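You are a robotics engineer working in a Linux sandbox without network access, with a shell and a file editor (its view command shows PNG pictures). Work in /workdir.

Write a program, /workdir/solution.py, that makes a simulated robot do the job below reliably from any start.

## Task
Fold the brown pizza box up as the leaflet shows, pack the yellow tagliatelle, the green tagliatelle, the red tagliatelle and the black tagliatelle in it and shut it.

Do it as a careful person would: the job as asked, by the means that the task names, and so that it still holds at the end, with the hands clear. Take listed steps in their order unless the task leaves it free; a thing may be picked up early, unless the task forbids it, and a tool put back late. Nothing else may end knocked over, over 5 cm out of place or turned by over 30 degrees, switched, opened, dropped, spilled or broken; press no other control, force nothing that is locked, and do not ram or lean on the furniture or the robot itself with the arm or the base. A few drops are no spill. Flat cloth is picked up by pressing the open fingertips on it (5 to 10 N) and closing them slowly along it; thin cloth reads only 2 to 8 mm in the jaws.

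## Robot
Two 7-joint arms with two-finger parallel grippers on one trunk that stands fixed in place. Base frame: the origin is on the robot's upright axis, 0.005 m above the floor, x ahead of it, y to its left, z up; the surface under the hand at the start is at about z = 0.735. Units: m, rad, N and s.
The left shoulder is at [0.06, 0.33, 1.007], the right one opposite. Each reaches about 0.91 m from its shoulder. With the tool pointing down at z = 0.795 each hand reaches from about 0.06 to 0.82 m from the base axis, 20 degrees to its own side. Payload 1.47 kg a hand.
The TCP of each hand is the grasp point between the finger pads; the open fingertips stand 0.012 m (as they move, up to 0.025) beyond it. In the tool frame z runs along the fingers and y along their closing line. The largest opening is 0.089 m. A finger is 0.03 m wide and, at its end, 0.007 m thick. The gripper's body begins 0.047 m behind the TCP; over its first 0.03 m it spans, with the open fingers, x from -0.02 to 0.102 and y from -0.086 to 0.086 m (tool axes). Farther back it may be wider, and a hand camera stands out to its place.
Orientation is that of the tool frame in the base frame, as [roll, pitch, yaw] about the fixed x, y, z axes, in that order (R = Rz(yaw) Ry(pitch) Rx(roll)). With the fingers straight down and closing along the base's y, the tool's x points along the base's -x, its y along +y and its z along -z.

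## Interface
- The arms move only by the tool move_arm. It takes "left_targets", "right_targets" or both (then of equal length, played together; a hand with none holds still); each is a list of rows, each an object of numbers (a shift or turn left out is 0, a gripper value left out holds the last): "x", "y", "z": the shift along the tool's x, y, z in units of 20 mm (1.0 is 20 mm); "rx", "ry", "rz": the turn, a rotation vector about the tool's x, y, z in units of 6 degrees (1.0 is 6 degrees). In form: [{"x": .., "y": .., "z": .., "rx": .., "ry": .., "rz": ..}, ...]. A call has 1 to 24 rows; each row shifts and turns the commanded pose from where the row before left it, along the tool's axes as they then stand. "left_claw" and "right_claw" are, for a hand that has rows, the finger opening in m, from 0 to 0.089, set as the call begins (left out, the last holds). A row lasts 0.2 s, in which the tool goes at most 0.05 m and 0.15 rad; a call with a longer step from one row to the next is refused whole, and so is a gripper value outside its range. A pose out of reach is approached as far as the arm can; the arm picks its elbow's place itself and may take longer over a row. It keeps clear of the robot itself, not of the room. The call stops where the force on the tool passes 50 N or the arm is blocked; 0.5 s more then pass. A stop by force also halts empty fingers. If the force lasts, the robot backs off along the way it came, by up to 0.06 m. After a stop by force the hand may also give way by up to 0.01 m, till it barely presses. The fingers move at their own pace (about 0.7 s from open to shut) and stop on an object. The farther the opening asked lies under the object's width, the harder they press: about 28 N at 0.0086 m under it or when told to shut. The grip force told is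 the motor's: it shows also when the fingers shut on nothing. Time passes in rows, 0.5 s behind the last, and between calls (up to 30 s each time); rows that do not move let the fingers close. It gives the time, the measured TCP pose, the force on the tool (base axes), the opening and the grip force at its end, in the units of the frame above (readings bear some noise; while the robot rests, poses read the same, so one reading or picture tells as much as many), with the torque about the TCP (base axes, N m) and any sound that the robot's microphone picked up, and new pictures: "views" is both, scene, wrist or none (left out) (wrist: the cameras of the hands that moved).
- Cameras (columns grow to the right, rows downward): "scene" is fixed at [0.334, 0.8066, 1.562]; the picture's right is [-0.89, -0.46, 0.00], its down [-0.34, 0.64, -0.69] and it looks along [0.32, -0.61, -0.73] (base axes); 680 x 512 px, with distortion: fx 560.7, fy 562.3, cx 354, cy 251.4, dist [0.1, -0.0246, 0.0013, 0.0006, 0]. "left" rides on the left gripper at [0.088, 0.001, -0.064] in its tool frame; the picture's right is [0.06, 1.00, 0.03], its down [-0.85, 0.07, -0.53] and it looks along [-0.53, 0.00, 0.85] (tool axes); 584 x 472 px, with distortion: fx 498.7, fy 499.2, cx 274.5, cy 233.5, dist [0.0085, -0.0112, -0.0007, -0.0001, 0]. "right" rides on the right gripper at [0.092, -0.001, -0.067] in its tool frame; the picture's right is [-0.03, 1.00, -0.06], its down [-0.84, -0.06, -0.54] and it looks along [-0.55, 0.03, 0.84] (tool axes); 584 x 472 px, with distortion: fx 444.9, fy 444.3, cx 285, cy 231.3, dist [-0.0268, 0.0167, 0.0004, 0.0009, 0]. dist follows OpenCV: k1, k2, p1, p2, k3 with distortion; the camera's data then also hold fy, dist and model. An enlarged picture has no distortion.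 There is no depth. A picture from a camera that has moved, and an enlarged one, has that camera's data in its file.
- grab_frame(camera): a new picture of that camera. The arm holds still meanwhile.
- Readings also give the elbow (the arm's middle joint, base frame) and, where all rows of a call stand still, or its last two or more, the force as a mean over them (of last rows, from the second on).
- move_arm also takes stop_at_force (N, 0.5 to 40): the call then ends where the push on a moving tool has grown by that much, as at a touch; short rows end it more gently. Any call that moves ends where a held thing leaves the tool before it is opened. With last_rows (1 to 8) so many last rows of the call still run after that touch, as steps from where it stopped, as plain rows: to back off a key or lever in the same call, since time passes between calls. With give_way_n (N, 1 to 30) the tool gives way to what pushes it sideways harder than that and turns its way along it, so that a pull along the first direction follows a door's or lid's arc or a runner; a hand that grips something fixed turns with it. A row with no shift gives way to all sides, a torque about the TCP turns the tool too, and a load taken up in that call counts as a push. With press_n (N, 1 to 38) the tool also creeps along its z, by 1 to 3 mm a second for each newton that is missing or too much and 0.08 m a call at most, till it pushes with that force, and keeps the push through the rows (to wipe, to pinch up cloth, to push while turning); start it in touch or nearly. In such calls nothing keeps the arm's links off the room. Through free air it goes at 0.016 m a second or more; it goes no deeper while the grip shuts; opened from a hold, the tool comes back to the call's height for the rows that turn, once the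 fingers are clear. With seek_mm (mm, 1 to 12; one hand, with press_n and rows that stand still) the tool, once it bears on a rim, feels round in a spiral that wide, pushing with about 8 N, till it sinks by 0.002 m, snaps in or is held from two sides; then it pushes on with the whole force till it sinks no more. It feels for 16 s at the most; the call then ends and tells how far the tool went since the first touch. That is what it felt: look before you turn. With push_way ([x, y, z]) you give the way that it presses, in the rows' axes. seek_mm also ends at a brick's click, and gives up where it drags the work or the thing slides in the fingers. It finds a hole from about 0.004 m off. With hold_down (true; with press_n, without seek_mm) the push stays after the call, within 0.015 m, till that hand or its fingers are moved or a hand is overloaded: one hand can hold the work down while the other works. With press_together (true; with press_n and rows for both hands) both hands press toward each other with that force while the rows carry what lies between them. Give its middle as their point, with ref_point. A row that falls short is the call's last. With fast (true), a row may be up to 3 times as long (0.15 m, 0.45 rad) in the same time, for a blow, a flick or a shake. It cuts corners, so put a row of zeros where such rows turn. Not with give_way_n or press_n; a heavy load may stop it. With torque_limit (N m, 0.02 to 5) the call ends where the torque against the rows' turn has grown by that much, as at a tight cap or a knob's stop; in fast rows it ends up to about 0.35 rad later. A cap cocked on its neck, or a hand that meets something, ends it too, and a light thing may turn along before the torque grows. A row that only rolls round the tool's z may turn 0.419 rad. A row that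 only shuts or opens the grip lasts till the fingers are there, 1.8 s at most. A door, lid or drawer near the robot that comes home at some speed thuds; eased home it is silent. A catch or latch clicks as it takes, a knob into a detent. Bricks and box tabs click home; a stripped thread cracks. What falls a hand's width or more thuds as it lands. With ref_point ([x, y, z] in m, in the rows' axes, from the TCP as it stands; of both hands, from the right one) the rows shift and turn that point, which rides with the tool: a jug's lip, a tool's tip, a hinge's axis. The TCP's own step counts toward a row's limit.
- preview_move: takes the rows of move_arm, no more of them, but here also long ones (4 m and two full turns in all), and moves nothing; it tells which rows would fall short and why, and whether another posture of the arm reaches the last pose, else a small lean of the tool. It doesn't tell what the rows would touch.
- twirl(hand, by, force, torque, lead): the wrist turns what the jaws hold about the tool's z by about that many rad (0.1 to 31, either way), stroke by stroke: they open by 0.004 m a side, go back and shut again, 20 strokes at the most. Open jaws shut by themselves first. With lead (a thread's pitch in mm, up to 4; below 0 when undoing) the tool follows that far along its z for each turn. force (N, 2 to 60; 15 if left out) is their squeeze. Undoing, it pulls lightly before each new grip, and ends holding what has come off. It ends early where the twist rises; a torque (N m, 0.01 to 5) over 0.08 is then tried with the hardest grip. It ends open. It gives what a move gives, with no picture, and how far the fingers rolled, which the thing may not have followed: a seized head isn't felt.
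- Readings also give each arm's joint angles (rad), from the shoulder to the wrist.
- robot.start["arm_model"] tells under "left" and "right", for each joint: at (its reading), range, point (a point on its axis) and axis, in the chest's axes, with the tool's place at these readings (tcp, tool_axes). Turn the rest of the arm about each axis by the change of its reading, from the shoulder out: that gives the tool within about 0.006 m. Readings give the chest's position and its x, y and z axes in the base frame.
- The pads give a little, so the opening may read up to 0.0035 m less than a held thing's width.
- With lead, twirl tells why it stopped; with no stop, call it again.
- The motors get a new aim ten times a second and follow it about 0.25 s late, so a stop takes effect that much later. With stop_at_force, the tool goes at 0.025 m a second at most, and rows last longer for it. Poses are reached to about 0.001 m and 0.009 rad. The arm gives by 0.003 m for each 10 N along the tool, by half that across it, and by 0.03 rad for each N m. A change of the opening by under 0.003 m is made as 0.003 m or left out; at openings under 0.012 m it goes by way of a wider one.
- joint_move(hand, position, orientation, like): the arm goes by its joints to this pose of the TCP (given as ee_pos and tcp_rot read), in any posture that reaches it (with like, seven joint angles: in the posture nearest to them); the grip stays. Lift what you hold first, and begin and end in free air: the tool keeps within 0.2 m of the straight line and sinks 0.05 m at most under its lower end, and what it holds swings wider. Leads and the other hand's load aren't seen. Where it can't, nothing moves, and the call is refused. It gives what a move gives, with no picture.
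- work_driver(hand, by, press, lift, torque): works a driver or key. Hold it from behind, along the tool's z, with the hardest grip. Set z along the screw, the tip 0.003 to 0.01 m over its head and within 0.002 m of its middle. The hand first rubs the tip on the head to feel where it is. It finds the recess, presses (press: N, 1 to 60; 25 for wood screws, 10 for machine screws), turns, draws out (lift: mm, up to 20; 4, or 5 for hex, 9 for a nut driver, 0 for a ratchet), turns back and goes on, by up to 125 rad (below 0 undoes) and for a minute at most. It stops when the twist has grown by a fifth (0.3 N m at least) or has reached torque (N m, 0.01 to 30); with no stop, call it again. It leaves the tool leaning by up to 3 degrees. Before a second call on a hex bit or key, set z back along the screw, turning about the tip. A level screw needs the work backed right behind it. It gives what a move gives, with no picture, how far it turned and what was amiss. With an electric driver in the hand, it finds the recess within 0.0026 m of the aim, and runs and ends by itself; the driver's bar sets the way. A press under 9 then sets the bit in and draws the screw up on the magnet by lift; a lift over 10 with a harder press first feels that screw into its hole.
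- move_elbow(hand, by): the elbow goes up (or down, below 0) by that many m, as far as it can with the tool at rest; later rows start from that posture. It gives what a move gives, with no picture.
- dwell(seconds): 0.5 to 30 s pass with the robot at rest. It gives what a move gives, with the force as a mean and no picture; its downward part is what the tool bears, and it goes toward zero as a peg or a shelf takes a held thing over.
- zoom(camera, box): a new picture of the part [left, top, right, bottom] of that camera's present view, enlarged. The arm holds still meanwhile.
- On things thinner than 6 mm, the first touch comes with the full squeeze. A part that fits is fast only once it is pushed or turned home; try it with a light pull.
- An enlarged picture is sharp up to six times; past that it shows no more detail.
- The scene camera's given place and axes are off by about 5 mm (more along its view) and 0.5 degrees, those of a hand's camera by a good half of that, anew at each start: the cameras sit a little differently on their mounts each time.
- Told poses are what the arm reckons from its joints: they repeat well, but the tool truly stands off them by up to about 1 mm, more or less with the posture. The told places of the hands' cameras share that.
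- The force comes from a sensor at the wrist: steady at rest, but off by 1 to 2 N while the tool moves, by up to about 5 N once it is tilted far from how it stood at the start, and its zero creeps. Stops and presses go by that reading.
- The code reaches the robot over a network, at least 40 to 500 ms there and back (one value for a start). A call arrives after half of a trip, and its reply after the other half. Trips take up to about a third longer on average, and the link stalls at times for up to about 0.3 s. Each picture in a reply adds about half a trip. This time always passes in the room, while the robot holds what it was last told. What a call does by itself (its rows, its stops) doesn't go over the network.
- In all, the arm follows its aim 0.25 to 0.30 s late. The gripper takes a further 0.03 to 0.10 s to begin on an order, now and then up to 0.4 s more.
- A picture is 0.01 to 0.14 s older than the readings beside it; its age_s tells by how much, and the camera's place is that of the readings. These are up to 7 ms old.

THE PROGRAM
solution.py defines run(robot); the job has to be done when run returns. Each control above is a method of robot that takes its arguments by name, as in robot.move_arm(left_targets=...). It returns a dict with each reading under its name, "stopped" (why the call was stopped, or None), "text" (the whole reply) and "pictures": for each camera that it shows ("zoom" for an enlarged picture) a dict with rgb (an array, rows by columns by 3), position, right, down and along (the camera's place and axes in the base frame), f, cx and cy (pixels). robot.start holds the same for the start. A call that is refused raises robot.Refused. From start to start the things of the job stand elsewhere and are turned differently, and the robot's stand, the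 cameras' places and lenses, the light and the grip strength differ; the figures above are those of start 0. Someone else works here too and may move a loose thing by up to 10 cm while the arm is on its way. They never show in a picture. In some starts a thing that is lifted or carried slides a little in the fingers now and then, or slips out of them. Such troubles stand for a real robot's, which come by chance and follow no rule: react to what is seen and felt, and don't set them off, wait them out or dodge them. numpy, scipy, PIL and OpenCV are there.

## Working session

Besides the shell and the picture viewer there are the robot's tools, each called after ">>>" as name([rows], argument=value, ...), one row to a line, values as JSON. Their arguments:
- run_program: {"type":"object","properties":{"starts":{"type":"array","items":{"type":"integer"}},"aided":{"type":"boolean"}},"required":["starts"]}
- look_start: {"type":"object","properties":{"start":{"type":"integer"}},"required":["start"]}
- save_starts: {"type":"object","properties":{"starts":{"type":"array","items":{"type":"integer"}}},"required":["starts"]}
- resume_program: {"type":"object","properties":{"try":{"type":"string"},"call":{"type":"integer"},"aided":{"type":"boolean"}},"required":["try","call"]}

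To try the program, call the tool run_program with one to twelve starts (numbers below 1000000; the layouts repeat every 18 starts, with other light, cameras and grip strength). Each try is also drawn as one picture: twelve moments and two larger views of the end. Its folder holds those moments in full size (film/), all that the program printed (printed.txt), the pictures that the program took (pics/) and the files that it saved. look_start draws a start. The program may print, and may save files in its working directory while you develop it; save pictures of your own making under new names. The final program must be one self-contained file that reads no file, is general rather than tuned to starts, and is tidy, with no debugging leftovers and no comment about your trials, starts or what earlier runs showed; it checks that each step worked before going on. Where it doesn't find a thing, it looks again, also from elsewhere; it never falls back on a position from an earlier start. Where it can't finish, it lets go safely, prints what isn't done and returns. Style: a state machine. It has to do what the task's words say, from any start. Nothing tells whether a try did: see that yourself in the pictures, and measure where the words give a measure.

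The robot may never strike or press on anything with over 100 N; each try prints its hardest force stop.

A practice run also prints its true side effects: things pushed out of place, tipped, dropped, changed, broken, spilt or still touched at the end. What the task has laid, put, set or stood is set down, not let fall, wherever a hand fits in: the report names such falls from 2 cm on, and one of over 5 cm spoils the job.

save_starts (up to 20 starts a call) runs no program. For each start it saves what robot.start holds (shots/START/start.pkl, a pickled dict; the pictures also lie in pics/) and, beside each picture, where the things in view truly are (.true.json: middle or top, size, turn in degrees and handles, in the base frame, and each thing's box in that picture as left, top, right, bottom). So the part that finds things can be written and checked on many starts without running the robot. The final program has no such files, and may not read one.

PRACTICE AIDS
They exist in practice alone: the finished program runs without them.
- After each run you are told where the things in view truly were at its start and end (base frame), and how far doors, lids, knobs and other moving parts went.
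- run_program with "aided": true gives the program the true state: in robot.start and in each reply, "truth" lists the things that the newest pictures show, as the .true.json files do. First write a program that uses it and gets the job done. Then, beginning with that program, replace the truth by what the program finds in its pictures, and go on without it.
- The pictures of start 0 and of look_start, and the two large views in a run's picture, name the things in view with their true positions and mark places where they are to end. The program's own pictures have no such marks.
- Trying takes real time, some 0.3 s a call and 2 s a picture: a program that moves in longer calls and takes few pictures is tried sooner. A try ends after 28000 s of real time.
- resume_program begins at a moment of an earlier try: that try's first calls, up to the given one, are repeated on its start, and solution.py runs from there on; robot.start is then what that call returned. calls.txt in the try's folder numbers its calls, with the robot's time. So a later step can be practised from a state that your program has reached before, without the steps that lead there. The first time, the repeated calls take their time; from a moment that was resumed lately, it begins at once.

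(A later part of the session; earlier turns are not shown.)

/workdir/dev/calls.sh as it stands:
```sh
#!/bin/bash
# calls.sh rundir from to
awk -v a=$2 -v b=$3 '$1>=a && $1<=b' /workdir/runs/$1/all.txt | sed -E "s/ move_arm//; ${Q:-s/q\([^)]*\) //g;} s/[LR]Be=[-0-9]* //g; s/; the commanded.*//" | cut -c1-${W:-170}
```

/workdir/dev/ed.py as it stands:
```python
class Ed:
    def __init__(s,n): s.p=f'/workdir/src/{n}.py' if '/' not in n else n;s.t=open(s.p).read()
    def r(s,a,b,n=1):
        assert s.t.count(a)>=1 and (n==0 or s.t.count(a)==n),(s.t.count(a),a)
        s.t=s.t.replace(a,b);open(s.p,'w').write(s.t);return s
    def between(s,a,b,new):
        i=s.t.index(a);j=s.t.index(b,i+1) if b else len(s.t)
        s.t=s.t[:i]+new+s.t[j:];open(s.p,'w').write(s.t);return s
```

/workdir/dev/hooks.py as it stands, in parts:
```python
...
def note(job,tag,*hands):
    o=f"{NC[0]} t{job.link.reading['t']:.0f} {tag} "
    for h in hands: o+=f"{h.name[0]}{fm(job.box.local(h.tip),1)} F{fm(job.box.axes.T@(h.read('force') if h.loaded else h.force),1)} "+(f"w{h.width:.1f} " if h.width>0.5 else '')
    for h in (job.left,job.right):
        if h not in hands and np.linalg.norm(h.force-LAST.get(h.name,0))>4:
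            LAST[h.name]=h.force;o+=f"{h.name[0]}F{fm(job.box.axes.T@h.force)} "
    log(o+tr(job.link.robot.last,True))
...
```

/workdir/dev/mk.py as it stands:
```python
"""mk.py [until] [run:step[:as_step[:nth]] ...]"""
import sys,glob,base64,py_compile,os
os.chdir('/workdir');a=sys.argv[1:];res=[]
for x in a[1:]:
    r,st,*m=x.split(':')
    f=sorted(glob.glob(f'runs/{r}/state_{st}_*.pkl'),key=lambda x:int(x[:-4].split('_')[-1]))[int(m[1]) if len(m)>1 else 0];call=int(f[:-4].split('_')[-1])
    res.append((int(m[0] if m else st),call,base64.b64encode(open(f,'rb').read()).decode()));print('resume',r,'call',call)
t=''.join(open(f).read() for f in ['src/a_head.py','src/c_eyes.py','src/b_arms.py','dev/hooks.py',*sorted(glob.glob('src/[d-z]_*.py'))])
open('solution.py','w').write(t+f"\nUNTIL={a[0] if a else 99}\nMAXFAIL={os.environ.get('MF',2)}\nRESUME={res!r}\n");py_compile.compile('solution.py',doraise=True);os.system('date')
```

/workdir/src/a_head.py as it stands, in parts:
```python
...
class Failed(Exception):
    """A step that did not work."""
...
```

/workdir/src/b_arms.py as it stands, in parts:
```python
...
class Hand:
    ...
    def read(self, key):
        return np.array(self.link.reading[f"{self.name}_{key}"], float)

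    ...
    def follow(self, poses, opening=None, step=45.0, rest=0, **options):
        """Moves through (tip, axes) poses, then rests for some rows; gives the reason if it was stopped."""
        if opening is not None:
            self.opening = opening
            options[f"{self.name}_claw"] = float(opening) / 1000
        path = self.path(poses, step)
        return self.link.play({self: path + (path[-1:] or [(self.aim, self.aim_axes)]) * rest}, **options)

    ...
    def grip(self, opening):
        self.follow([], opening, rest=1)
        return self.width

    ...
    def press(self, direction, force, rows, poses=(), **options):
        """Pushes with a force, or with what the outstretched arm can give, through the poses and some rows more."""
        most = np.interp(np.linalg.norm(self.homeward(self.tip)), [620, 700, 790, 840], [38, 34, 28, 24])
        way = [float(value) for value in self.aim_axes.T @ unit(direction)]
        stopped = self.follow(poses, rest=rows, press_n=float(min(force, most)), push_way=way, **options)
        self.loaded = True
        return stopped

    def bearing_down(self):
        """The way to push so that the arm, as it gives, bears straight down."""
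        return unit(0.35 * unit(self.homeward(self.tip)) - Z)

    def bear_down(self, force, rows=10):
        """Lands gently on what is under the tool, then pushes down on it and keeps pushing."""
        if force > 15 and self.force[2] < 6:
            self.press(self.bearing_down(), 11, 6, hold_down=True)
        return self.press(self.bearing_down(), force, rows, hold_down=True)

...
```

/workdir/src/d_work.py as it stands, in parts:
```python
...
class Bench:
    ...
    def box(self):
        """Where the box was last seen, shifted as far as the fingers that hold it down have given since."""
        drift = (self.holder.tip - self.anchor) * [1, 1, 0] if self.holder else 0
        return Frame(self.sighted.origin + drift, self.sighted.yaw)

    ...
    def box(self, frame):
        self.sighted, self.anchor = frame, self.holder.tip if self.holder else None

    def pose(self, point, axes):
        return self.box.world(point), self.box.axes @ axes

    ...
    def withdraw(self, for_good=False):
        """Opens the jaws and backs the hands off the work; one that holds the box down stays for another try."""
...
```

```bash
cd /workdir && sed -n '/^== 6/,$p' runs/053_start10/log.txt | cut -c1-220 | head -90; W=230 dev/calls.sh 053_start10 115 146
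```

```text
== 6 85 lift the front wall
87 locate err(0.6 0.9)-0.5 moved (0 -0) 0.0 sup35 c0.90
90 t210 hold l(-1.2 50.7 2.7) F(-6.7 0.4 32.0) 
96 t222 table r(-0.7 -211.2 0.7) F(-1.0 -0.8 4.3) lF(-5 0 29) 
97 t225 loaded r(1.0 -202.5 0.6) F(-1.5 -7.5 7.3) 
98 t227 pry r(0.7 -200.6 15.9) F(-0.3 -9.0 0.9) F=4 I=4 T=4 
99 t230 pry r(1.3 -193.3 35.8) F(-0.9 -13.3 2.9) F=7 I=12 T=13 
100 t232 pry r(1.3 -171.7 52.3) F(1.2 -6.8 4.6) err(1.2 0.7)-0.5 F=1 I=15 T=48 
101 t234 off r(-1.9 -204.8 63.0) F(0.3 0.2 -0.1) I=-1 T=20 
== 7 101 fold up the front wall
102 t235 free r(-0.6 -216.6 1.3) F(0.3 0.1 -0.1) 
104 t242 wall r(-0.3 -77.4 83.3) F(0.1 -1.0 3.0) err(0.5 0.3)0.5 F=82 I=9 RFe=88 T=41 
105 t245 top r(0.6 -58.1 62.6) F(-5.6 -9.1 17.1) F=92 I=51 LFe=100 Ls=80 RFe=97 T=34 
106 t249 released r(0.1 -170.7 80.6) F(0.3 0.1 -0.2) F=48 I=23 LFe=86 RFe=83 T=21 
== 8 106 ll the inner wall over
115 t264 vee r(0.9 -74.5 35.9) F(-4.1 -0.4 17.1) w26.8 lF(-1 2 28) F=89 I=109 LFe=90 Ls=84 RFe=90 Rs=84 T=31 
116 t265 low r(0.4 -71.9 23.5) F(0.4 2.2 5.7) w32.4 T=37 
== 9 116 lock the tabs
   ! 118 stopped in row 3 (right hand): the held thing left the tool; the commanded pose is now the measured one
   ! 119 stopped in row 4 (right hand): the held thing left the tool; the commanded pose is now the measured one
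121 t275 pinch r(28.1 -81.6 34.6) F(0.7 -2.4 -0.8) w10.0 err(1.5 1.0)1.5 F=91 I=124 Ls=88 Rs=88 T=54 
124 t283 borne r(25.7 -82.2 21.1) F(6.9 2.8 32.1) w10.0 err(1.6 1.0)0.5 I=118 T=62 
   ! 125 stopped in row 3 (right hand): the force on the tool passed its limit at 51 N (the readings are from after the stop); the commanded pose is now the measured one
129 t292 pinch r(26.9 -87.0 29.5) F(-2.9 0.2 -4.2) w9.6 lF(2 -0 4) err(3.4 -4.7)0.5 tilt2 B=2 I=121 T=59 
132 t300 borne r(27.0 -88.3 22.5) F(1.3 0.7 34.7) w9.6 err(4.1 -5.7)0.5 B=-0 I=116 T=63 
   ! 133 stopped in row 3 (right hand): the force on the tool passed its limit at 50 N (the readings are from after the stop); the commanded pose is now the measured one
   ! 135 stopped in row 3 (right hand): the held thing left the tool; the commanded pose is now the measured one
137 t310 pinch r(27.4 -83.3 33.0) F(0.1 -0.0 -4.7) w10.0 err(5.5 -0.5)-0.5 tilt2 B=2 I=121 T=58 
140 t318 borne r(26.6 -86.4 23.4) F(2.1 -0.4 34.4) w9.2 lF(0 1 0) err(4.8 -3.2)-0.5 B=-0 I=118 T=62 
142 t323 off r(22.1 -89.6 82.4) F(0.2 -2.5 0.0) w25.6 err(3.2 -15.5)-2.5 tilt8 B=8 F=83 I=82 LBe=83 T=42 
FAILED they did not click
== 8 144 ll the inner wall over
153 t342 vee r(3.6 -65.0 52.2) F(-4.2 4.1 30.0) w42.0 err(4.5 25.0)-1.5 B=0 F=64 I=101 LFe=98 Ls=91 RFe=96 Rs=91 T=19 
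154 t343 low r(4.0 -64.5 52.3) F(-8.9 -4.8 36.3) w42.0 
FAILED the inner wall did not come down
   ! 156 stopped in row 3 (right hand): the held thing left the tool; the commanded pose is now the measured one
== 7 157 fold up the front wall
158 t350 free r(0.3 -212.0 1.2) F(-0.2 0.0 0.5) w50.0 err(0.8 20.7)-0.5 F=52 I=72 LFe=86 Ls=84 RFe=83 Rs=84 T=35 
160 t357 wall r(0.9 -78.7 74.9) F(0.4 0.1 0.1) w50.0 
161 t360 top r(1.1 -57.6 54.8) F(-1.8 -2.5 8.8) w50.8 I=75 T=39 
162 t364 released r(0.0 -169.8 80.1) F(-0.1 0.3 0.4) w50.0 F=49 I=73 T=37 
== 8 162 ll the inner wall over
171 t378 vee r(3.2 -65.4 51.9) F(-6.4 2.0 29.3) w42.8 err(2.2 23.1)-0.5 F=65 I=101 LFe=101 Ls=91 RFe=99 Rs=91 T=19 
172 t379 low r(4.5 -64.0 51.9) F(-6.6 -2.3 33.9) w42.8 err(2.4 23.8)0.5 LFe=106 RFe=104 
FAILED the inner wall did not come down
   ! 174 stopped in row 4 (right hand): the held thing left the tool; the commanded pose is now the measured one
== 7 175 fold up the front wall
176 t386 free r(-0.7 -207.0 0.7) F(-0.6 -0.5 1.9) w51.6 err(-0.4 12.8)-0.5 F=52 I=72 LFe=86 Ls=84 RFe=83 Rs=84 T=34 
178 t394 wall r(-0.1 -79.9 69.8) F(-0.1 0.2 0.3) w51.6 
179 t397 top r(0.5 -58.4 56.0) F(-3.1 -3.1 12.7) w53.2 I=76 T=38 
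180 t400 released r(-0.3 -171.4 78.9) F(0.3 0.1 0.4) w51.6 F=48 I=72 T=37 
== 8 180 ll the inner wall over
189 t414 vee r(1.1 -76.5 30.4) F(-0.6 0.0 6.6) w52.0 F=59 I=97 LFe=106 Ls=90 RFe=105 Rs=90 T=24 
190 t416 low r(2.7 -74.1 30.5) F(-0.2 -3.3 10.8) w52.0 err(0.7 14.7)-0.5 I=95 LFe=108 RFe=106 T=26 
== 9 190 lock the tabs
195 t424 pinch r(25.7 -81.9 36.3) F(0.1 1.9 -0.6) w51.6 err(4.5 13.0)0.5 tilt2 B=2 F=50 I=87 LFe=86 RFe=86 T=34 
198 t431 borne r(26.5 -88.7 27.9) F(1.2 -3.1 35.6) w51.6 err(4.9 10.5)0.5 tilt1 B=-1 F=47 I=85 T=38 
203 t438 pinch r(26.4 -83.8 25.7) F(9.3 5.5 28.6) w52.0 err(3.8 14.6)0.5 I=86 
205 t443 borne r(25.7 -84.6 25.4) F(8.0 3.3 31.9) w52.0 F=45 I=88 T=36 
   ! 206 stopped in row 3 (right hand): the force on the tool passed its limit at 51 N (the readings are from after the stop); the commanded pose is now the measured one
210 t452 pinch r(26.0 -83.4 35.0) F(-0.2 1.2 -1.3) w52.0 err(2.9 11.9)0.5 tilt2 B=2 F=49 I=85 LFe=91 Ls=88 RFe=90 Rs=88 
213 t458 borne r(26.0 -89.6 25.2) F(2.6 -3.1 35.9) w51.6 err(3.0 8.8)0.5 B=-0 F=48 LFe=89 Ls=90 RFe=87 Rs=90 
215 t463 off r(18.6 -82.3 84.7) F(4.1 6.3 -9.9) w51.6 lF(-5 -2 22) err(-1.2 7.2)-1.5 tilt19 B=19 F=36 LFe=86 Ls=84 RFe=83 Rs=84 T=31 
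FAILED they did not click
END roll the inner wall over real579 box(558 233 732)0 B=3 F=50 I=72 LBe=83 LFe=86 Ls=84 RBe=86 RFe=83 Rs=84 T=29 
115 t263.5 lF(-0.8 2.3 28.1) r[1] (559 153 791) F(-4.1 -0.5 17.1) w27 box(557 228 732)2 F=89 I=109 LFe=90 Ls=84 RFe=90 Rs=84 T=31 
116 t264.8 lF(-1.8 2.3 29.5) r[2] (558 156 778) F(0.3 2.2 5.7) w32 box(557 228 732)2 F=89 I=108 LFe=90 Ls=85 RFe=90 Rs=85 T=37 
117 t266.9 lF(0.1 1.7 28.4) r[6] (565 157 772) F(-4.1 0.2 -3.6) w34 box(559 228 732)2 F=89 I=114 LFe=90 Ls=86 RFe=90 Rs=86 T=35 
118 t269.0 lF(0.5 1.4 28.3) r[3] (568 153 775) F(-2.4 -0.1 -1.3) w26 box(559 228 732)3 F=90 I=118 LFe=90 Ls=87 RFe=90 Rs=87 T=38 stopped in row 3 (right hand): the held thing left the tool
119 t271.5 lF(0.5 1.4 28.3) r[4] (570 150 782) F(-1.2 -2.9 -2.5) w20 box(559 228 732)3 F=90 I=124 LFe=90 Ls=87 RFe=90 Rs=87 T=36 stopped in row 4 (right hand): the held thing left the tool
120 t273.8 lF(0.4 1.5 28.3) r[4] (570 148 782) F(0.9 -0.4 -1.5) w15 box(559 228 732)3 F=90 I=124 LFe=90 Ls=87 RFe=90 Rs=87 T=44 
121 t275.2 lF(0.6 1.4 28.2) r[2] (570 146 782) F(0.8 -2.4 -0.8) w10 box(559 228 732)3 F=91 I=124 LFe=90 Ls=88 RFe=90 Rs=88 T=54 
122 t276.9 lF(0.5 1.6 28.4) r[1] (570 146 782) F(1.6 -1.5 -1.3) w10 box(559 228 732)3 F=90 I=121 LFe=90 Ls=88 RFe=90 Rs=88 T=56 
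123 t279.0 lF(1.0 1.6 27.5) r[6] (570 145 782) F(0.3 -2.1 12.2) w10 box(559 228 732)2 F=90 I=121 LFe=90 Ls=88 RFe=90 Rs=88 T=58 
124 t282.7 lF(1.3 1.5 27.3) r[14] (568 145 769) F(6.8 3.0 32.1) w10 box(559 228 732)2 F=90 I=118 LFe=90 Ls=88 RFe=90 Rs=88 T=62 
125 t284.4 lF(-2.7 0.9 6.5) r[3] (566 150 768) F(-1.4 -1.1 7.0) w32 box(560 224 732)2 F=90 I=100 LFe=90 Ls=87 RFe=90 Rs=88 T=53 stopped in row 3 (right hand): the force on the tool passed its limit at 51 N (the readings are from a
126 t286.9 lF(0.8 1.1 2.9) r[7] (571 149 773) F(-1.4 -1.6 0.1) w25 box(563 224 733)3 tilt1 F=89 I=106 LFe=90 Ls=87 RFe=90 Rs=87 T=54 
127 t288.6 lF(1.0 1.6 3.4) r[4] (574 147 776) F(-1.0 0.0 -0.9) w18 box(564 225 735)4 tilt2 B=2 F=90 I=114 LFe=90 Ls=88 RFe=90 Rs=88 T=54 
128 t290.0 lF(0.6 1.1 4.2) r[3] (574 144 779) F(-0.7 0.5 -1.6) w12 box(564 225 736)4 tilt3 B=3 F=90 I=120 LFe=90 Ls=88 RFe=90 Rs=88 T=56 
129 t291.9 lF(2.2 -0.1 3.5) r[2] (573 141 777) F(-2.9 0.1 -4.2) w10 box(565 223 735)2 tilt2 B=2 F=90 I=121 LFe=90 Ls=88 RFe=90 Rs=88 T=59 
130 t294.6 lF(0.2 0.1 4.2) r[1] (572 141 776) F(-1.4 0.0 -3.0) w10 box(564 223 735)2 tilt2 B=2 F=90 I=120 LFe=90 Ls=88 RFe=90 Rs=88 T=60 
131 t296.6 lF(1.4 0.2 2.0) r[6] (571 140 770) F(0.8 -0.2 11.6) w9 box(564 222 732)2 F=90 I=119 LFe=90 Ls=88 RFe=90 Rs=88 T=60 
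132 t300.3 lF(1.1 0.6 1.8) r[14] (571 140 770) F(1.3 0.7 34.7) w10 box(564 222 732)2 F=90 I=116 LFe=90 Ls=88 RFe=90 Rs=88 T=63 
133 t301.9 r[3] (571 143 769) F(-1.1 -0.6 4.7) w32 box(565 218 732)2 F=89 I=100 LFe=90 Ls=87 RFe=90 Rs=87 T=54 stopped in row 3 (right hand): the force on the tool passed its limit at 50 N (the readings are from after the stop)
134 t304.4 lF(0.1 2.7 2.1) r[8] (573 147 772) F(-0.2 -3.9 0.5) w26 box(566 222 733)2 tilt1 F=90 I=105 LFe=90 Ls=87 RFe=90 Rs=87 T=54 
135 t306.3 r[3] (573 149 776) F(0.1 -1.0 0.2) w19 box(566 227 734)2 tilt1 F=90 I=112 LFe=90 Ls=88 RFe=90 Rs=88 T=55 stopped in row 3 (right hand): the held thing left the tool
136 t308.2 lF(-1.1 1.2 2.0) r[5] (572 148 781) F(0.3 -1.3 -1.2) w11 box(565 228 737)1 tilt3 B=3 F=90 I=120 LFe=90 Ls=88 RFe=90 Rs=88 T=56 
137 t309.7 lF(0.0 0.2 3.6) r[2] (572 146 781) F(0.1 0.0 -4.7) w10 box(566 228 737)1 tilt2 B=2 F=90 I=121 LFe=90 Ls=88 RFe=90 Rs=88 T=58 
138 t311.9 r[1] (572 146 780) F(-0.2 0.2 0.6) w10 box(566 227 736)1 tilt3 B=3 F=90 I=120 LFe=90 Ls=88 RFe=90 Rs=88 T=58 
139 t314.0 r[6] (570 143 772) F(0.5 -1.0 11.1) w9 box(565 226 732)1 F=90 I=120 LFe=90 Ls=88 RFe=90 Rs=88 T=60 
140 t317.6 r[14] (570 143 770) F(2.1 -0.3 34.4) w9 box(564 226 733)1 F=90 I=118 LFe=90 Ls=88 RFe=90 Rs=88 T=62 
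141 t320.3 r[8] (568 143 766) F(4.4 0.3 33.6) w26 box(564 226 732)1 F=90 I=107 LFe=90 Ls=88 RFe=90 Rs=88 T=70 
142 t323.2 lF(-0.1 0.8 2.7) r[7] (567 140 830) F(0.3 -2.5 0.0) w26 box(564 214 744)-1 tilt8 B=8 F=83 I=82 LFe=89 Ls=87 RFe=89 Rs=87 T=42 
143 t324.4 lF(-0.1 1.1 2.3) r[1] (567 141 830) F(0.5 -2.2 -0.1) w35 box(564 214 743)-1 tilt8 B=8 F=79 I=76 LFe=88 Ls=86 RFe=88 Rs=86 T=40 
144 t326.4 r[5] (496 139 900) F(0.2 -0.7 0.4) w34 box(563 214 732)-1 F=52 I=72 LFe=86 Ls=84 Rs=84 T=39 
145 t329.3 r[10] (564 93 796) F(1.1 0.7 -0.8) w62 box(563 216 732)-1 F=52 I=72 LFe=86 Ls=84 RFe=83 Rs=84 T=39 
146 t332.0 r[9] (562 141 795) F(1.0 0.9 -0.8) w62 box(562 250 732)-1 F=52 I=72 LFe=86 Ls=84 RFe=83 Rs=84 T=39 
```

```bash
cd /workdir && for s in 3 5 6 8 13; do echo "## $s"; sed -n '/^== 8/,/^== 13/p' runs/053_start$s/log.txt | grep -v "locate\|station" | cut -c1-170 ; done
```

```text
## 3
== 8 109 ll the inner wall over
   ! 115 stopped in row 1 (right hand): the held thing left the tool; the commanded pose is now the measured one
   ! 116 stopped in row 3 (right hand): the held thing left the tool; the commanded pose is now the measured one
118 t242 vee r(1.8 -76.5 30.6) F(-2.8 -1.3 10.9) w23.6 lF(-1 2 28) F=89 I=110 LFe=90 Ls=86 RFe=90 Rs=86 T=39 
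119 t243 low r(0.7 -72.8 20.5) F(0.2 0.7 2.7) w32.9 I=107 T=41 
== 9 119 lock the tabs
   ! 121 stopped in row 3 (right hand): the held thing left the tool; the commanded pose is now the measured one
124 t252 pinch r(28.0 -83.1 31.8) F(-0.4 0.4 -5.0) w9.2 err(1.1 0.3)0.2 I=123 Ls=88 Rs=88 T=56 
127 t260 borne r(25.7 -83.3 19.5) F(6.6 5.7 32.4) w10.0 I=110 T=70 
   ! 128 heard: click, click
132 t266 pinch r(24.7 -83.0 16.0) F(9.9 8.2 28.9) w9.6 I=92 Ls=89 Rs=89 T=89 
135 t273 borne r(24.8 -83.1 16.2) F(4.1 0.1 35.1) w10.0 
137 t277 off r(23.9 -85.0 81.7) F(0.5 -0.4 0.3) w26.0 
== 10 137 aw the tray into reach
== 11 146 press the tabs home
149 t301 home r(-2.4 -81.3 55.1) F(-4.9 -1.7 41.7) lF(-0 0 -0) err(0.1 -0.3)0.3 I=90 T=90 
== 12 150 fold up the back wall
159 t317 under l(0.2 333.6 10.7) F(-0.1 0.9 0.1) rF(-0 -0 0) err(0.3 -1.7)0.3 tilt8 I=92 T=89 
161 t324 back l(0.6 48.8 228.9) F(-0.2 0.9 0.1) r(0.4 -83.7 29.7) F(-0.0 -0.9 0.2) w9.6 err(0.5 0.3)0.3 tilt1 Lid=14 Fl=3 
168 t336 lid 34 0.88 T=87 
== 13 168 crease the near wing
## 5
== 8 110 ll the inner wall over
119 t241 vee r(0.6 -72.8 33.3) F(-3.4 1.1 17.6) w30.7 F=89 I=104 LFe=89 Ls=84 RFe=89 Rs=84 T=33 
120 t242 low r(2.1 -71.3 24.9) F(-0.2 2.3 9.1) w33.6 T=37 
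== 9 120 lock the tabs
   ! 121 stopped in row 2 (right hand): the held thing left the tool; the commanded pose is now the measured one
126 t252 pinch r(28.2 -82.6 31.7) F(-0.8 1.7 -4.0) w9.6 err(-0.5 -0.5)-0.3 F=90 I=122 Ls=88 Rs=88 T=57 
   ! 129 heard: click, click
129 t260 borne r(24.4 -82.8 16.6) F(2.5 3.3 35.9) w9.9 I=99 T=82 
131 t264 off r(24.5 -85.0 89.7) F(-0.6 -1.4 0.4) w26.4 I=95 Ls=89 Rs=89 T=84 
== 10 131 aw the tray into reach
== 11 140 press the tabs home
143 t287 home r(-1.3 -82.0 55.8) F(-3.2 -3.0 40.6) lF(-1 1 -1) err(-0.2 0.2)0.4 
== 12 144 fold up the back wall
152 t302 under l(0.5 334.2 11.4) F(-0.8 0.6 -1.2) rF(0 -1 0) err(-0.7 -3.3)-0.5 tilt8 I=97 
154 t308 back l(-0.6 48.6 229.2) F(-0.9 1.2 -0.8) r(0.4 -84.0 29.8) F(0.3 -1.8 0.5) w9.6 err(-0.5 -1.3)-0.5 tilt1 Lid=13 Fl=3 
161 t321 lid 36 0.94 err(-0.5 -1.3)0.5 T=82 
== 13 161 crease the near wing
## 6
== 8 107 ll the inner wall over
116 t262 vee r(1.0 -78.3 25.3) F(-0.2 -1.3 5.9) w21.3 F=89 I=104 LFe=90 Ls=86 RFe=90 Rs=86 T=55 
117 t263 low r(-0.6 -74.2 18.7) F(0.1 0.7 1.8) w32.3 lF(-1 1 27) I=98 T=53 
== 9 117 lock the tabs
122 t273 pinch r(27.7 -83.8 33.9) F(-1.6 -3.1 -2.1) w9.1 F=91 I=122 T=57 
   ! 125 heard: click, click
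125 t281 borne r(25.7 -84.0 17.5) F(5.6 5.5 33.5) w9.9 I=100 Ls=89 Rs=89 T=81 
127 t285 off r(23.2 -87.8 85.6) F(-0.2 -0.4 -0.8) w25.8 I=94 T=85 
== 10 127 aw the tray into reach
== 11 136 press the tabs home
139 t311 home r(-1.0 -81.7 55.5) F(-1.6 -1.7 38.9) lF(-0 -0 -0) err(-0.0 0.3)-0.3 I=90 T=90 
== 12 140 fold up the back wall
148 t328 under l(0.1 333.4 11.3) F(0.9 -0.2 1.5) rF(-0 0 0) err(0.4 -1.6)-0.1 tilt8 I=92 T=89 
150 t335 back l(1.0 48.9 230.7) F(0.2 0.0 -0.0) r(0.0 -84.6 29.3) F(-0.0 -0.9 -0.1) w9.5 err(-0.6 -0.5)-0.1 tilt1 Lid=13 Fl=3 
157 t348 lid 34 0.93 B=34 T=87 
== 13 157 crease the near wing
## 8
== 8 110 ll the inner wall over
119 t256 vee r(1.7 -74.6 34.3) F(-6.2 -3.0 17.8) w28.8 F=89 I=106 LFe=89 Ls=84 RFe=89 Rs=84 T=33 
120 t257 low r(2.0 -72.2 23.6) F(-0.6 1.3 6.7) w32.8 T=37 
== 9 120 lock the tabs
125 t266 pinch r(27.8 -82.9 30.8) F(-2.9 2.3 -7.9) w9.5 err(0.9 -0.7)1.4 tilt1 F=90 I=122 Ls=88 Rs=88 T=57 
128 t273 borne r(26.6 -83.4 19.5) F(6.1 5.4 33.9) w10.4 lF(2 -0 27) I=112 T=68 
   ! 129 heard: click, click
133 t280 pinch r(25.4 -83.5 16.7) F(7.7 7.8 24.9) w10.1 I=92 Ls=89 Rs=89 T=88 
136 t288 borne r(25.6 -83.2 16.7) F(-0.4 -2.4 34.6) w10.1 
138 t292 off r(25.5 -83.4 84.5) F(-0.5 0.6 -0.2) w25.9 I=90 
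== 10 138 aw the tray into reach
== 11 147 press the tabs home
150 t317 home r(-1.9 -82.3 55.8) F(-5.7 -2.4 42.1) lF(-0 -0 -0) err(0.2 -0.7)-0.2 
== 12 151 fold up the back wall
159 t333 under l(0.3 334.2 10.7) F(-0.2 0.3 -0.2) rF(-0 -0 -0) err(-0.4 -2.3)-0.1 tilt8 I=92 
161 t340 back l(0.7 48.1 230.6) F(-0.1 0.8 -0.2) r(0.5 -83.6 30.3) F(-0.3 -0.9 -0.1) w9.5 err(0.8 -0.4)-0.1 tilt1 Lid=13 Fl=3 
168 t352 lid 38 0.93 err(-0.2 -0.3)-0.1 T=87 
== 13 168 crease the near wing
## 13
== 8 108 ll the inner wall over
117 t237 vee r(0.2 -75.0 34.8) F(-3.9 -1.7 13.3) w26.8 F=89 I=115 LFe=90 Ls=85 RFe=90 T=28 
118 t238 low r(0.1 -72.0 25.2) F(0.2 1.3 5.2) w32.4 
== 9 118 lock the tabs
   ! 120 stopped in row 3 (right hand): the held thing left the tool; the commanded pose is now the measured one
123 t247 pinch r(27.6 -82.9 31.9) F(-1.8 1.0 -5.9) w9.2 lF(1 1 27) err(0.9 -0.0)0.7 I=122 Ls=88 Rs=88 T=57 
   ! 126 heard: click, click
126 t254 borne r(24.9 -82.9 18.0) F(5.4 5.5 29.6) w10.1 I=100 T=80 
128 t258 off r(22.0 -88.7 79.5) F(-1.0 -2.0 0.0) w26.5 I=96 T=84 
== 10 128 aw the tray into reach
== 11 137 press the tabs home
140 t282 home r(-1.9 -82.1 55.2) F(-1.2 -1.8 40.2) lF(0 -0 -0) err(0.1 0.2)-0.0 I=91 Ls=89 Rs=89 T=90 
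== 12 141 fold up the back wall
149 t295 under l(-0.0 333.3 11.3) F(-0.2 0.2 0.9) rF(0 -0 1) err(-0.4 -3.2)0.2 tilt8 I=92 T=88 
151 t302 back l(0.1 48.3 229.7) F(0.1 0.2 0.3) r(-0.1 -84.0 29.2) F(-0.2 -1.2 0.8) w9.5 err(-0.3 -1.2)0.2 Lid=14 Fl=3 
158 t314 lid 28 0.88 B=28 
== 13 158 crease the near wing
```

```bash
cd /workdir
cp src/e_job.py /tmp/e_job_053.py
python3 - <<'E'
exec(open('/workdir/dev/ed.py').read())
Ed('/workdir/dev/hooks.py').r('''f"w{h.width:.1f} " if''','''f"w{h.width:.1f}/{h.squeeze:.0f} " if''')
Ed('e_job').between('''        for light in (7, 5, 8):''','''        hand.press(hand.bearing_down(), 35, 8, opening=26)''','''        for opening, height in ((32, 27), (25, 28), (18, 31), (12, 34), (0, 35)):
            hand.follow([self.pose((28, max(opening, 9) / 2 - 88, height), heeled)], opening, step=5 if opening > 30 else 1.5)
        note(self, 'pinch', hand)  #D
        hand.grip(9)
        note(self, 'light', hand)  #D
        hand.bear_down(11, 10)
        note(self, 'land', hand)  #D
        way = hand.bearing_down() + 0.25 * self.box.axes @ Y
        for force in (20, 30, 37):
            hand.press(way, force, 8, hold_down=True)
            note(self, 'borne', hand)  #D
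        raise Failed('test')
''')
Ed('g_run').r('''            job.withdraw()
''','''            if str(reason) == 'test': break  #D
            job.withdraw()
''')
E
MF=0 python3 dev/mk.py 10 053_start10:9
```

```text
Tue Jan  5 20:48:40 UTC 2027
resume 053_start10 call 116
```

>>> resume_program(try="053_start10", call=116, aided=true)

```text
start 10: the program ran to its end; ended at 289 s after 12 calls; force stops 0; side effects: gift box is still touched; gift box front is still touched; gift box roll is still touched; gift box inner is still touched; picture: runs/054_start10/film.png
truly, at the start (base frame, m): brown pizza box middle [0.612, 0.286, 0.732], turned -24.0 degrees; tagliatelle middle [0.633, -0.011, 0.744], turned -7.0 degrees; brown pizza box inside top [0.613, 0.288, 0.733], turned -24.0 degrees; tagliatelle middle [0.677, -0.101, 0.744], turned -140.0 degrees; tagliatelle middle [0.563, -0.182, 0.744], turned 172.0 degrees; tagliatelle middle [0.533, -0.071, 0.744], turned -153.0 degrees; brown pizza box left front ear middle [0.468, 0.226, 0.732], turned to -0.0 degrees (shut 90.0, open 0.0); brown pizza box left side middle [0.513, 0.329, 0.732], turned to -0.0 degrees (shut 90.0, open 0.0); brown pizza box front wall middle [0.567, 0.182, 0.732], turned to -0.0 degrees (shut 90.0, open 0.0); brown pizza box wall top middle [0.555, 0.155, 0.732], turned to -0.0 degrees (shut 90.0, open 0.0); brown pizza box inner wall middle [0.544, 0.128, 0.732], turned to -0.0 degrees (shut 90.0, open 0.0); brown pizza box left back ear middle [0.558, 0.433, 0.732], turned to 0.0 degrees (shut 90.0, open 0.0); brown pizza box right front ear middle [0.667, 0.14, 0.732], turned to -0.0 degrees (shut 90.0, open 0.0); brown pizza box back wall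 middle [0.658, 0.39, 0.732], turned to -0.0 degrees (shut 90.0, open 0.0); brown pizza box right side middle [0.712, 0.243, 0.732], turned to -0.0 degrees (shut 90.0, open 0.0)
truly, at the end (base frame, m): brown pizza box middle [0.559, 0.227, 0.732], turned 2.0 degrees; tagliatelle middle [0.633, -0.011, 0.744], turned -7.0 degrees; brown pizza box inside top [0.559, 0.229, 0.733], turned 2.0 degrees; tagliatelle middle [0.563, -0.182, 0.744], turned 172.0 degrees; brown pizza box inner wall middle [0.562, 0.147, 0.76], turned to 99.5 degrees (shut 90.0, open 0.0); brown pizza box front wall middle [0.563, 0.141, 0.759], turned to 89.6 degrees (shut 90.0, open 0.0); brown pizza box wall top middle [0.563, 0.144, 0.786], turned to 80.8 degrees (shut 90.0, open 0.0); brown pizza box right front ear middle [0.615, 0.146, 0.759], turned to 89.6 degrees (shut 90.0, open 0.0); brown pizza box left front ear middle [0.51, 0.142, 0.759], turned to 89.6 degrees (shut 90.0, open 0.0); brown pizza box left back ear middle [0.503, 0.311, 0.759], turned to 85.2 degrees (shut 90.0, open 0.0); brown pizza box back wall middle [0.554, 0.341, 0.732], turned to 0.0 degrees (shut 90.0, open 0.0); brown pizza box right back ear middle [0.608, 0.314, 0.759], turned to 86.5 degrees (shut 90.0, open 0.0); brown pizza box left side middle [0.477, 0.224, 0.759], turned to 88.7 degrees (shut 90.0, open 0.0); brown pizza box right side middle [0.641, 0.231, 0.759], turned to 88.7 degrees (shut 90.0, open 0.0); brown pizza box lid middle [0.55, 0.448, 0.732], turned to -0.0 degrees (shut 90.0, open 0.0); brown pizza box left lid wing middle [0.452, 0.448, 0.732], turned to 0.0 degrees (shut 90.0, open 0.0)
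truly, parts that move: brown pizza box left front ear turns from 90 (shut) to 0 (open) degrees: -0 at the start, -71.5 to 161.1 on the way, 89.6 at the end; brown pizza box left side turns from 90 (shut) to 0 (open) degrees: -0 at the start, -0.1 to 159.9 on the way, 88.7 at the end; brown pizza box front wall turns from 90 (shut) to 0 (open) degrees: -0 at the start, -0.6 to 91.7 on the way, 89.6 at the end; brown pizza box wall top turns from 90 (shut) to 0 (open) degrees: -0 at the start, -0.1 to 80.8 on the way, 80.8 at the end; brown pizza box inner wall turns from 90 (shut) to 0 (open) degrees: -0 at the start, -1 to 123.8 on the way, 99.5 at the end; brown pizza box left back ear turns from 90 (shut) to 0 (open) degrees: 0 at the start, -71.5 to 166.5 on the way, 85.2 at the end; brown pizza box right front ear turns from 90 (shut) to 0 (open) degrees: -0 at the start, -61.1 to 161.4 on the way, 89.6 at the end; brown pizza box back wall turns from 90 (shut) to 0 (open) degrees: -0 at the start, -0 to -0 on the way, 0 at the end
Could not lock the tabs: test.
```

```bash
cd /workdir && cut -c1-170 $(ls -d runs/* | tail -1)/log.txt
```

```text
== 9 116 lock the tabs
   ! 119 stopped in row 4 (right hand): the held thing left the tool; the commanded pose is now the measured one
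121 t275 pinch r(27.7 -82.3 33.0) F(0.8 2.5 -3.5) w9.6/22 lF(0 1 28) err(1.5 0.1)0.5 F=91 I=122 LBe=85 LFe=90 Ls=88 RBe=86 RFe=90 Rs=88 T=56 
122 t277 light r(27.8 -80.7 34.8) F(0.1 1.9 0.6) w12.4/9 T=49 
123 t280 land r(27.3 -82.1 29.6) F(1.8 3.0 7.8) w10.4/5 I=120 T=57 
124 t282 borne r(25.6 -82.2 21.1) F(1.4 0.6 19.9) w10.0/5 T=59 
125 t285 borne r(25.0 -82.3 19.7) F(2.1 -2.2 30.1) w10.4/5 I=112 T=67 
   ! 126 heard: click, click
126 t287 borne r(24.8 -82.4 18.1) F(2.1 -3.7 34.7) w10.4/5 I=100 T=80 
FAILED test
END lock the tabs real335 box(559 227 732)2 F=90 I=100 LBe=85 LFe=90 Ls=89 RBe=86 RFe=90 Rs=89 T=80 
```

```bash
cd /workdir && python3 - <<'E'
exec(open('/workdir/dev/ed.py').read())
Ed('e_job').r('''+ 0.25 * self.box.axes @ Y''','''+ 0.5 * self.box.axes @ Y''').r('for force in (20, 30, 37)','for force in (20, 25, 30, 37, 37)')
E
MF=0 python3 dev/mk.py 10 053_start10:9
```

```text
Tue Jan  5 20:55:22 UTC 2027
resume 053_start10 call 116
```

>>> resume_program(try="053_start10", call=116, aided=true)

```text
start 10: the program ran to its end; ended at 294 s after 14 calls; force stops 0; side effects: gift box is still touched; gift box front is still touched; gift box roll is still touched; gift box inner is still touched; picture: runs/055_start10/film.png
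truly, at the start (base frame, m): brown pizza box middle [0.612, 0.286, 0.732], turned -24.0 degrees; tagliatelle middle [0.633, -0.011, 0.744], turned -7.0 degrees; brown pizza box inside top [0.613, 0.288, 0.733], turned -24.0 degrees; tagliatelle middle [0.677, -0.101, 0.744], turned -140.0 degrees; tagliatelle middle [0.563, -0.182, 0.744], turned 172.0 degrees; tagliatelle middle [0.533, -0.071, 0.744], turned -153.0 degrees; brown pizza box left front ear middle [0.468, 0.226, 0.732], turned to -0.0 degrees (shut 90.0, open 0.0); brown pizza box left side middle [0.513, 0.329, 0.732], turned to -0.0 degrees (shut 90.0, open 0.0); brown pizza box front wall middle [0.567, 0.182, 0.732], turned to -0.0 degrees (shut 90.0, open 0.0); brown pizza box wall top middle [0.555, 0.155, 0.732], turned to -0.0 degrees (shut 90.0, open 0.0); brown pizza box inner wall middle [0.544, 0.128, 0.732], turned to -0.0 degrees (shut 90.0, open 0.0); brown pizza box left back ear middle [0.558, 0.433, 0.732], turned to 0.0 degrees (shut 90.0, open 0.0); brown pizza box right front ear middle [0.667, 0.14, 0.732], turned to -0.0 degrees (shut 90.0, open 0.0); brown pizza box back wall middle [0.658, 0.39, 0.732], turned to -0.0 degrees (shut 90.0, open 0.0); brown pizza box right side middle [0.712, 0.243, 0.732], turned to -0.0 degrees (shut 90.0, open 0.0)
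truly, at the end (base frame, m): brown pizza box middle [0.559, 0.227, 0.732], turned 2.0 degrees; brown pizza box inside top [0.559, 0.229, 0.733], turned 2.0 degrees; tagliatelle middle [0.563, -0.182, 0.744], turned 172.0 degrees; brown pizza box inner wall middle [0.562, 0.148, 0.761], turned to 109.4 degrees (shut 90.0, open 0.0); brown pizza box front wall middle [0.562, 0.141, 0.759], turned to 90.3 degrees (shut 90.0, open 0.0); brown pizza box wall top middle [0.562, 0.144, 0.786], turned to 68.9 degrees (shut 90.0, open 0.0); brown pizza box right front ear middle [0.615, 0.146, 0.759], turned to 89.9 degrees (shut 90.0, open 0.0); brown pizza box left back ear middle [0.503, 0.311, 0.759], turned to 85.2 degrees (shut 90.0, open 0.0); brown pizza box back wall middle [0.555, 0.34, 0.732], turned to 0.0 degrees (shut 90.0, open 0.0); brown pizza box right back ear middle [0.609, 0.314, 0.759], turned to 86.5 degrees (shut 90.0, open 0.0); brown pizza box left side middle [0.476, 0.224, 0.759], turned to 88.3 degrees (shut 90.0, open 0.0); brown pizza box right side middle [0.641, 0.23, 0.759], turned to 88.3 degrees (shut 90.0, open 0.0); brown pizza box lid middle [0.551, 0.448, 0.732], turned to -0.0 degrees (shut 90.0, open 0.0); brown pizza box left lid wing middle [0.453, 0.448, 0.732], turned to 0.0 degrees (shut 90.0, open 0.0); brown pizza box right lid wing middle [0.648, 0.455, 0.732], turned to 0.2 degrees (shut 90.0, open 0.0); brown pizza box lid flap middle [0.547, 0.552, 0.732], turned to 0.0 degrees (shut 90.0, open 0.0)
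truly, parts that move: brown pizza box left front ear turns from 90 (shut) to 0 (open) degrees: -0 at the start, -0 to -0 on the way, -0 at the end; brown pizza box left side turns from 90 (shut) to 0 (open) degrees: -0 at the start, -0 to 88.3 on the way, 88.3 at the end; brown pizza box front wall turns from 90 (shut) to 0 (open) degrees: -0 at the start, -0 to 90.5 on the way, 90.3 at the end; brown pizza box wall top turns from 90 (shut) to 0 (open) degrees: -0 at the start, -0 to 68.9 on the way, 68.9 at the end; brown pizza box inner wall turns from 90 (shut) to 0 (open) degrees: -0 at the start, -0 to 123.2 on the way, 109.4 at the end; brown pizza box left back ear turns from 90 (shut) to 0 (open) degrees: 0 at the start, 0 to 85.2 on the way, 85.2 at the end; brown pizza box right front ear turns from 90 (shut) to 0 (open) degrees: -0 at the start, -0 to 90 on the way, 89.9 at the end; brown pizza box back wall turns from 90 (shut) to 0 (open) degrees: -0 at the start, -0 to 0.3 on the way, 0 at the end
Could not lock the tabs: test.
```

```bash
cd /workdir && cut -c1-170 $(ls -d runs/* | tail -1)/log.txt
```

```text
== 9 116 lock the tabs
121 t274 pinch r(27.7 -82.2 31.5) F(-0.1 1.9 -7.5) w9.2/25 lF(-1 1 29) err(1.8 0.4)0.5 F=90 I=122 LBe=85 Ls=88 RBe=86 RFe=90 Rs=88 T=57 
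122 t277 light r(27.6 -81.3 32.6) F(-0.1 1.8 0.5) w12.0/10 T=51 
123 t280 land r(26.8 -82.7 24.0) F(1.4 3.2 5.8) w10.0/4 I=120 T=58 
124 t283 borne r(25.7 -82.3 20.8) F(-0.7 -3.9 20.6) w10.0/4 I=119 T=60 
125 t285 borne r(25.8 -82.0 20.1) F(-0.1 -5.1 24.6) w10.4/4 I=113 T=65 
126 t288 borne r(25.5 -81.9 19.3) F(-2.2 -7.4 29.7) w10.8/5 I=110 T=69 
127 t290 borne r(25.5 -81.8 18.8) F(-1.3 -9.2 32.9) w10.8/5 
128 t293 borne r(25.5 -81.9 18.7) F(-2.2 -10.0 35.2) w10.4/5 
FAILED test
END lock the tabs real69 box(559 227 732)2 F=90 I=109 LBe=85 Ls=88 RBe=86 RFe=90 Rs=88 T=69 
```

```bash
cd /workdir && python3 - <<'E'
exec(open('/workdir/dev/ed.py').read())
Ed('e_job').r('for force in (20, 25, 30, 37, 37)','for force in (20, 30, 37)').r('''        raise Failed('test')
''','''        for opening, force, inward in ((0, 37, 0), (0, 20, -0.3), (0, 10, 0.5), (0, 37, 0), (5, 37, 0), (8.5, 37, 0)):
            hand.press(hand.bearing_down() + inward * self.box.axes @ Y, force, 10, opening=opening, hold_down=True)
            note(self, f'{opening} {force}', hand)  #D
        raise Failed('test')
''').r("(0, 20, -0.3)","(0, 20, 0.5)")
E
MF=0 python3 dev/mk.py 10 053_start10:9
```

```text
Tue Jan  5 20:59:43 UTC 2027
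resume 053_start10 call 116
```

>>> resume_program(try="053_start10", call=116, aided=true)

```text
start 10: the program ran to its end; ended at 306 s after 18 calls; force stops 0; side effects: gift box is still touched; gift box front is still touched; gift box roll is still touched; gift box inner is still touched; picture: runs/056_start10/film.png
truly, at the start (base frame, m): brown pizza box middle [0.612, 0.286, 0.732], turned -24.0 degrees; tagliatelle middle [0.633, -0.011, 0.744], turned -7.0 degrees; brown pizza box inside top [0.613, 0.288, 0.733], turned -24.0 degrees; tagliatelle middle [0.677, -0.101, 0.744], turned -140.0 degrees; tagliatelle middle [0.563, -0.182, 0.744], turned 172.0 degrees; tagliatelle middle [0.533, -0.071, 0.744], turned -153.0 degrees; brown pizza box left front ear middle [0.468, 0.226, 0.732], turned to -0.0 degrees (shut 90.0, open 0.0); brown pizza box left side middle [0.513, 0.329, 0.732], turned to -0.0 degrees (shut 90.0, open 0.0); brown pizza box front wall middle [0.567, 0.182, 0.732], turned to -0.0 degrees (shut 90.0, open 0.0); brown pizza box wall top middle [0.555, 0.155, 0.732], turned to -0.0 degrees (shut 90.0, open 0.0); brown pizza box inner wall middle [0.544, 0.128, 0.732], turned to -0.0 degrees (shut 90.0, open 0.0); brown pizza box left back ear middle [0.558, 0.433, 0.732], turned to 0.0 degrees (shut 90.0, open 0.0); brown pizza box right front ear middle [0.667, 0.14, 0.732], turned to -0.0 degrees (shut 90.0, open 0.0); brown pizza box back wall middle [0.658, 0.39, 0.732], turned to -0.0 degrees (shut 90.0, open 0.0); brown pizza box right side middle [0.712, 0.243, 0.732], turned to -0.0 degrees (shut 90.0, open 0.0)
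truly, at the end (base frame, m): brown pizza box middle [0.559, 0.227, 0.732], turned 2.0 degrees; brown pizza box inside top [0.559, 0.229, 0.733], turned 2.0 degrees; tagliatelle middle [0.563, -0.182, 0.744], turned 172.0 degrees; brown pizza box inner wall middle [0.562, 0.147, 0.759], turned to 95.2 degrees (shut 90.0, open 0.0); brown pizza box front wall middle [0.562, 0.14, 0.759], turned to 89.5 degrees (shut 90.0, open 0.0); brown pizza box wall top middle [0.562, 0.144, 0.785], turned to 85.2 degrees (shut 90.0, open 0.0); brown pizza box right front ear middle [0.615, 0.146, 0.759], turned to 89.6 degrees (shut 90.0, open 0.0); brown pizza box left back ear middle [0.503, 0.311, 0.759], turned to 85.2 degrees (shut 90.0, open 0.0); brown pizza box right back ear middle [0.608, 0.314, 0.759], turned to 86.5 degrees (shut 90.0, open 0.0); brown pizza box back wall middle [0.554, 0.34, 0.732], turned to 0.0 degrees (shut 90.0, open 0.0); brown pizza box left side middle [0.477, 0.224, 0.759], turned to 88.9 degrees (shut 90.0, open 0.0); brown pizza box right side middle [0.641, 0.23, 0.759], turned to 88.9 degrees (shut 90.0, open 0.0); brown pizza box lid middle [0.55, 0.448, 0.732], turned to -0.0 degrees (shut 90.0, open 0.0); brown pizza box left lid wing middle [0.452, 0.448, 0.732], turned to 0.0 degrees (shut 90.0, open 0.0); brown pizza box right lid wing middle [0.648, 0.456, 0.732], turned to 0.2 degrees (shut 90.0, open 0.0); brown pizza box lid flap middle [0.546, 0.552, 0.732], turned to 0.0 degrees (shut 90.0, open 0.0)
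truly, parts that move: brown pizza box left front ear turns from 90 (shut) to 0 (open) degrees: -0 at the start, -0 to -0 on the way, -0 at the end; brown pizza box left side turns from 90 (shut) to 0 (open) degrees: -0 at the start, -0 to 88.9 on the way, 88.9 at the end; brown pizza box front wall turns from 90 (shut) to 0 (open) degrees: -0 at the start, -0 to 90.6 on the way, 89.5 at the end; brown pizza box wall top turns from 90 (shut) to 0 (open) degrees: -0 at the start, -0 to 85.2 on the way, 85.2 at the end; brown pizza box inner wall turns from 90 (shut) to 0 (open) degrees: -0 at the start, -0 to 123.8 on the way, 95.2 at the end; brown pizza box left back ear turns from 90 (shut) to 0 (open) degrees: 0 at the start, 0 to 85.2 on the way, 85.2 at the end; brown pizza box right front ear turns from 90 (shut) to 0 (open) degrees: -0 at the start, -0 to 90 on the way, 89.6 at the end; brown pizza box back wall turns from 90 (shut) to 0 (open) degrees: -0 at the start, -0 to -0 on the way, 0 at the end
Could not lock the tabs: test.
```

```bash
cd /workdir && cut -c1-170 $(ls -d runs/* | tail -1)/log.txt
```

```text
== 9 116 lock the tabs
   ! 119 stopped in row 4 (right hand): the held thing left the tool; the commanded pose is now the measured one
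121 t275 pinch r(27.7 -82.3 33.0) F(0.6 2.4 -3.3) w9.2/23 lF(0 1 28) err(1.5 0.1)0.5 F=91 I=122 LBe=85 Ls=88 RBe=86 RFe=90 Rs=88 T=56 
122 t277 light r(27.8 -80.7 34.7) F(-0.0 2.0 0.6) w12.4/9 T=50 
123 t280 land r(27.5 -82.2 30.1) F(2.2 2.9 7.9) w10.4/5 I=120 T=57 
124 t283 borne r(26.4 -82.2 21.0) F(-0.0 -4.2 20.4) w10.4/5 T=59 
125 t285 borne r(25.9 -81.8 19.9) F(-0.8 -9.2 30.0) w10.8/6 I=112 T=66 
126 t288 borne r(25.9 -81.7 19.4) F(-2.0 -10.4 32.8) w10.8/7 I=110 T=69 
127 t291 0 37 r(25.9 -82.3 18.1) F(0.6 -10.1 39.1) w10.0/23 I=104 T=76 
128 t293 0 20 r(25.6 -82.4 17.8) F(3.3 -1.2 18.5) w10.0/24 I=101 T=79 
129 t296 0 10 r(25.2 -82.5 18.1) F(2.3 2.0 9.1) w9.6/24 
   ! 130 heard: click, click
130 t299 0 37 r(24.9 -82.4 17.8) F(4.4 1.7 35.8) w10.0/24 
131 t302 5 37 r(24.6 -82.6 17.4) F(4.3 0.8 34.7) w10.0/17 I=99 T=81 
132 t305 8.5 37 r(24.5 -82.7 16.9) F(3.8 1.0 33.8) w10.0/5 I=95 T=85 
FAILED test
END lock the tabs real57 box(559 227 732)2 F=90 I=95 LBe=85 Ls=89 RBe=86 RFe=90 Rs=89 T=85 
```

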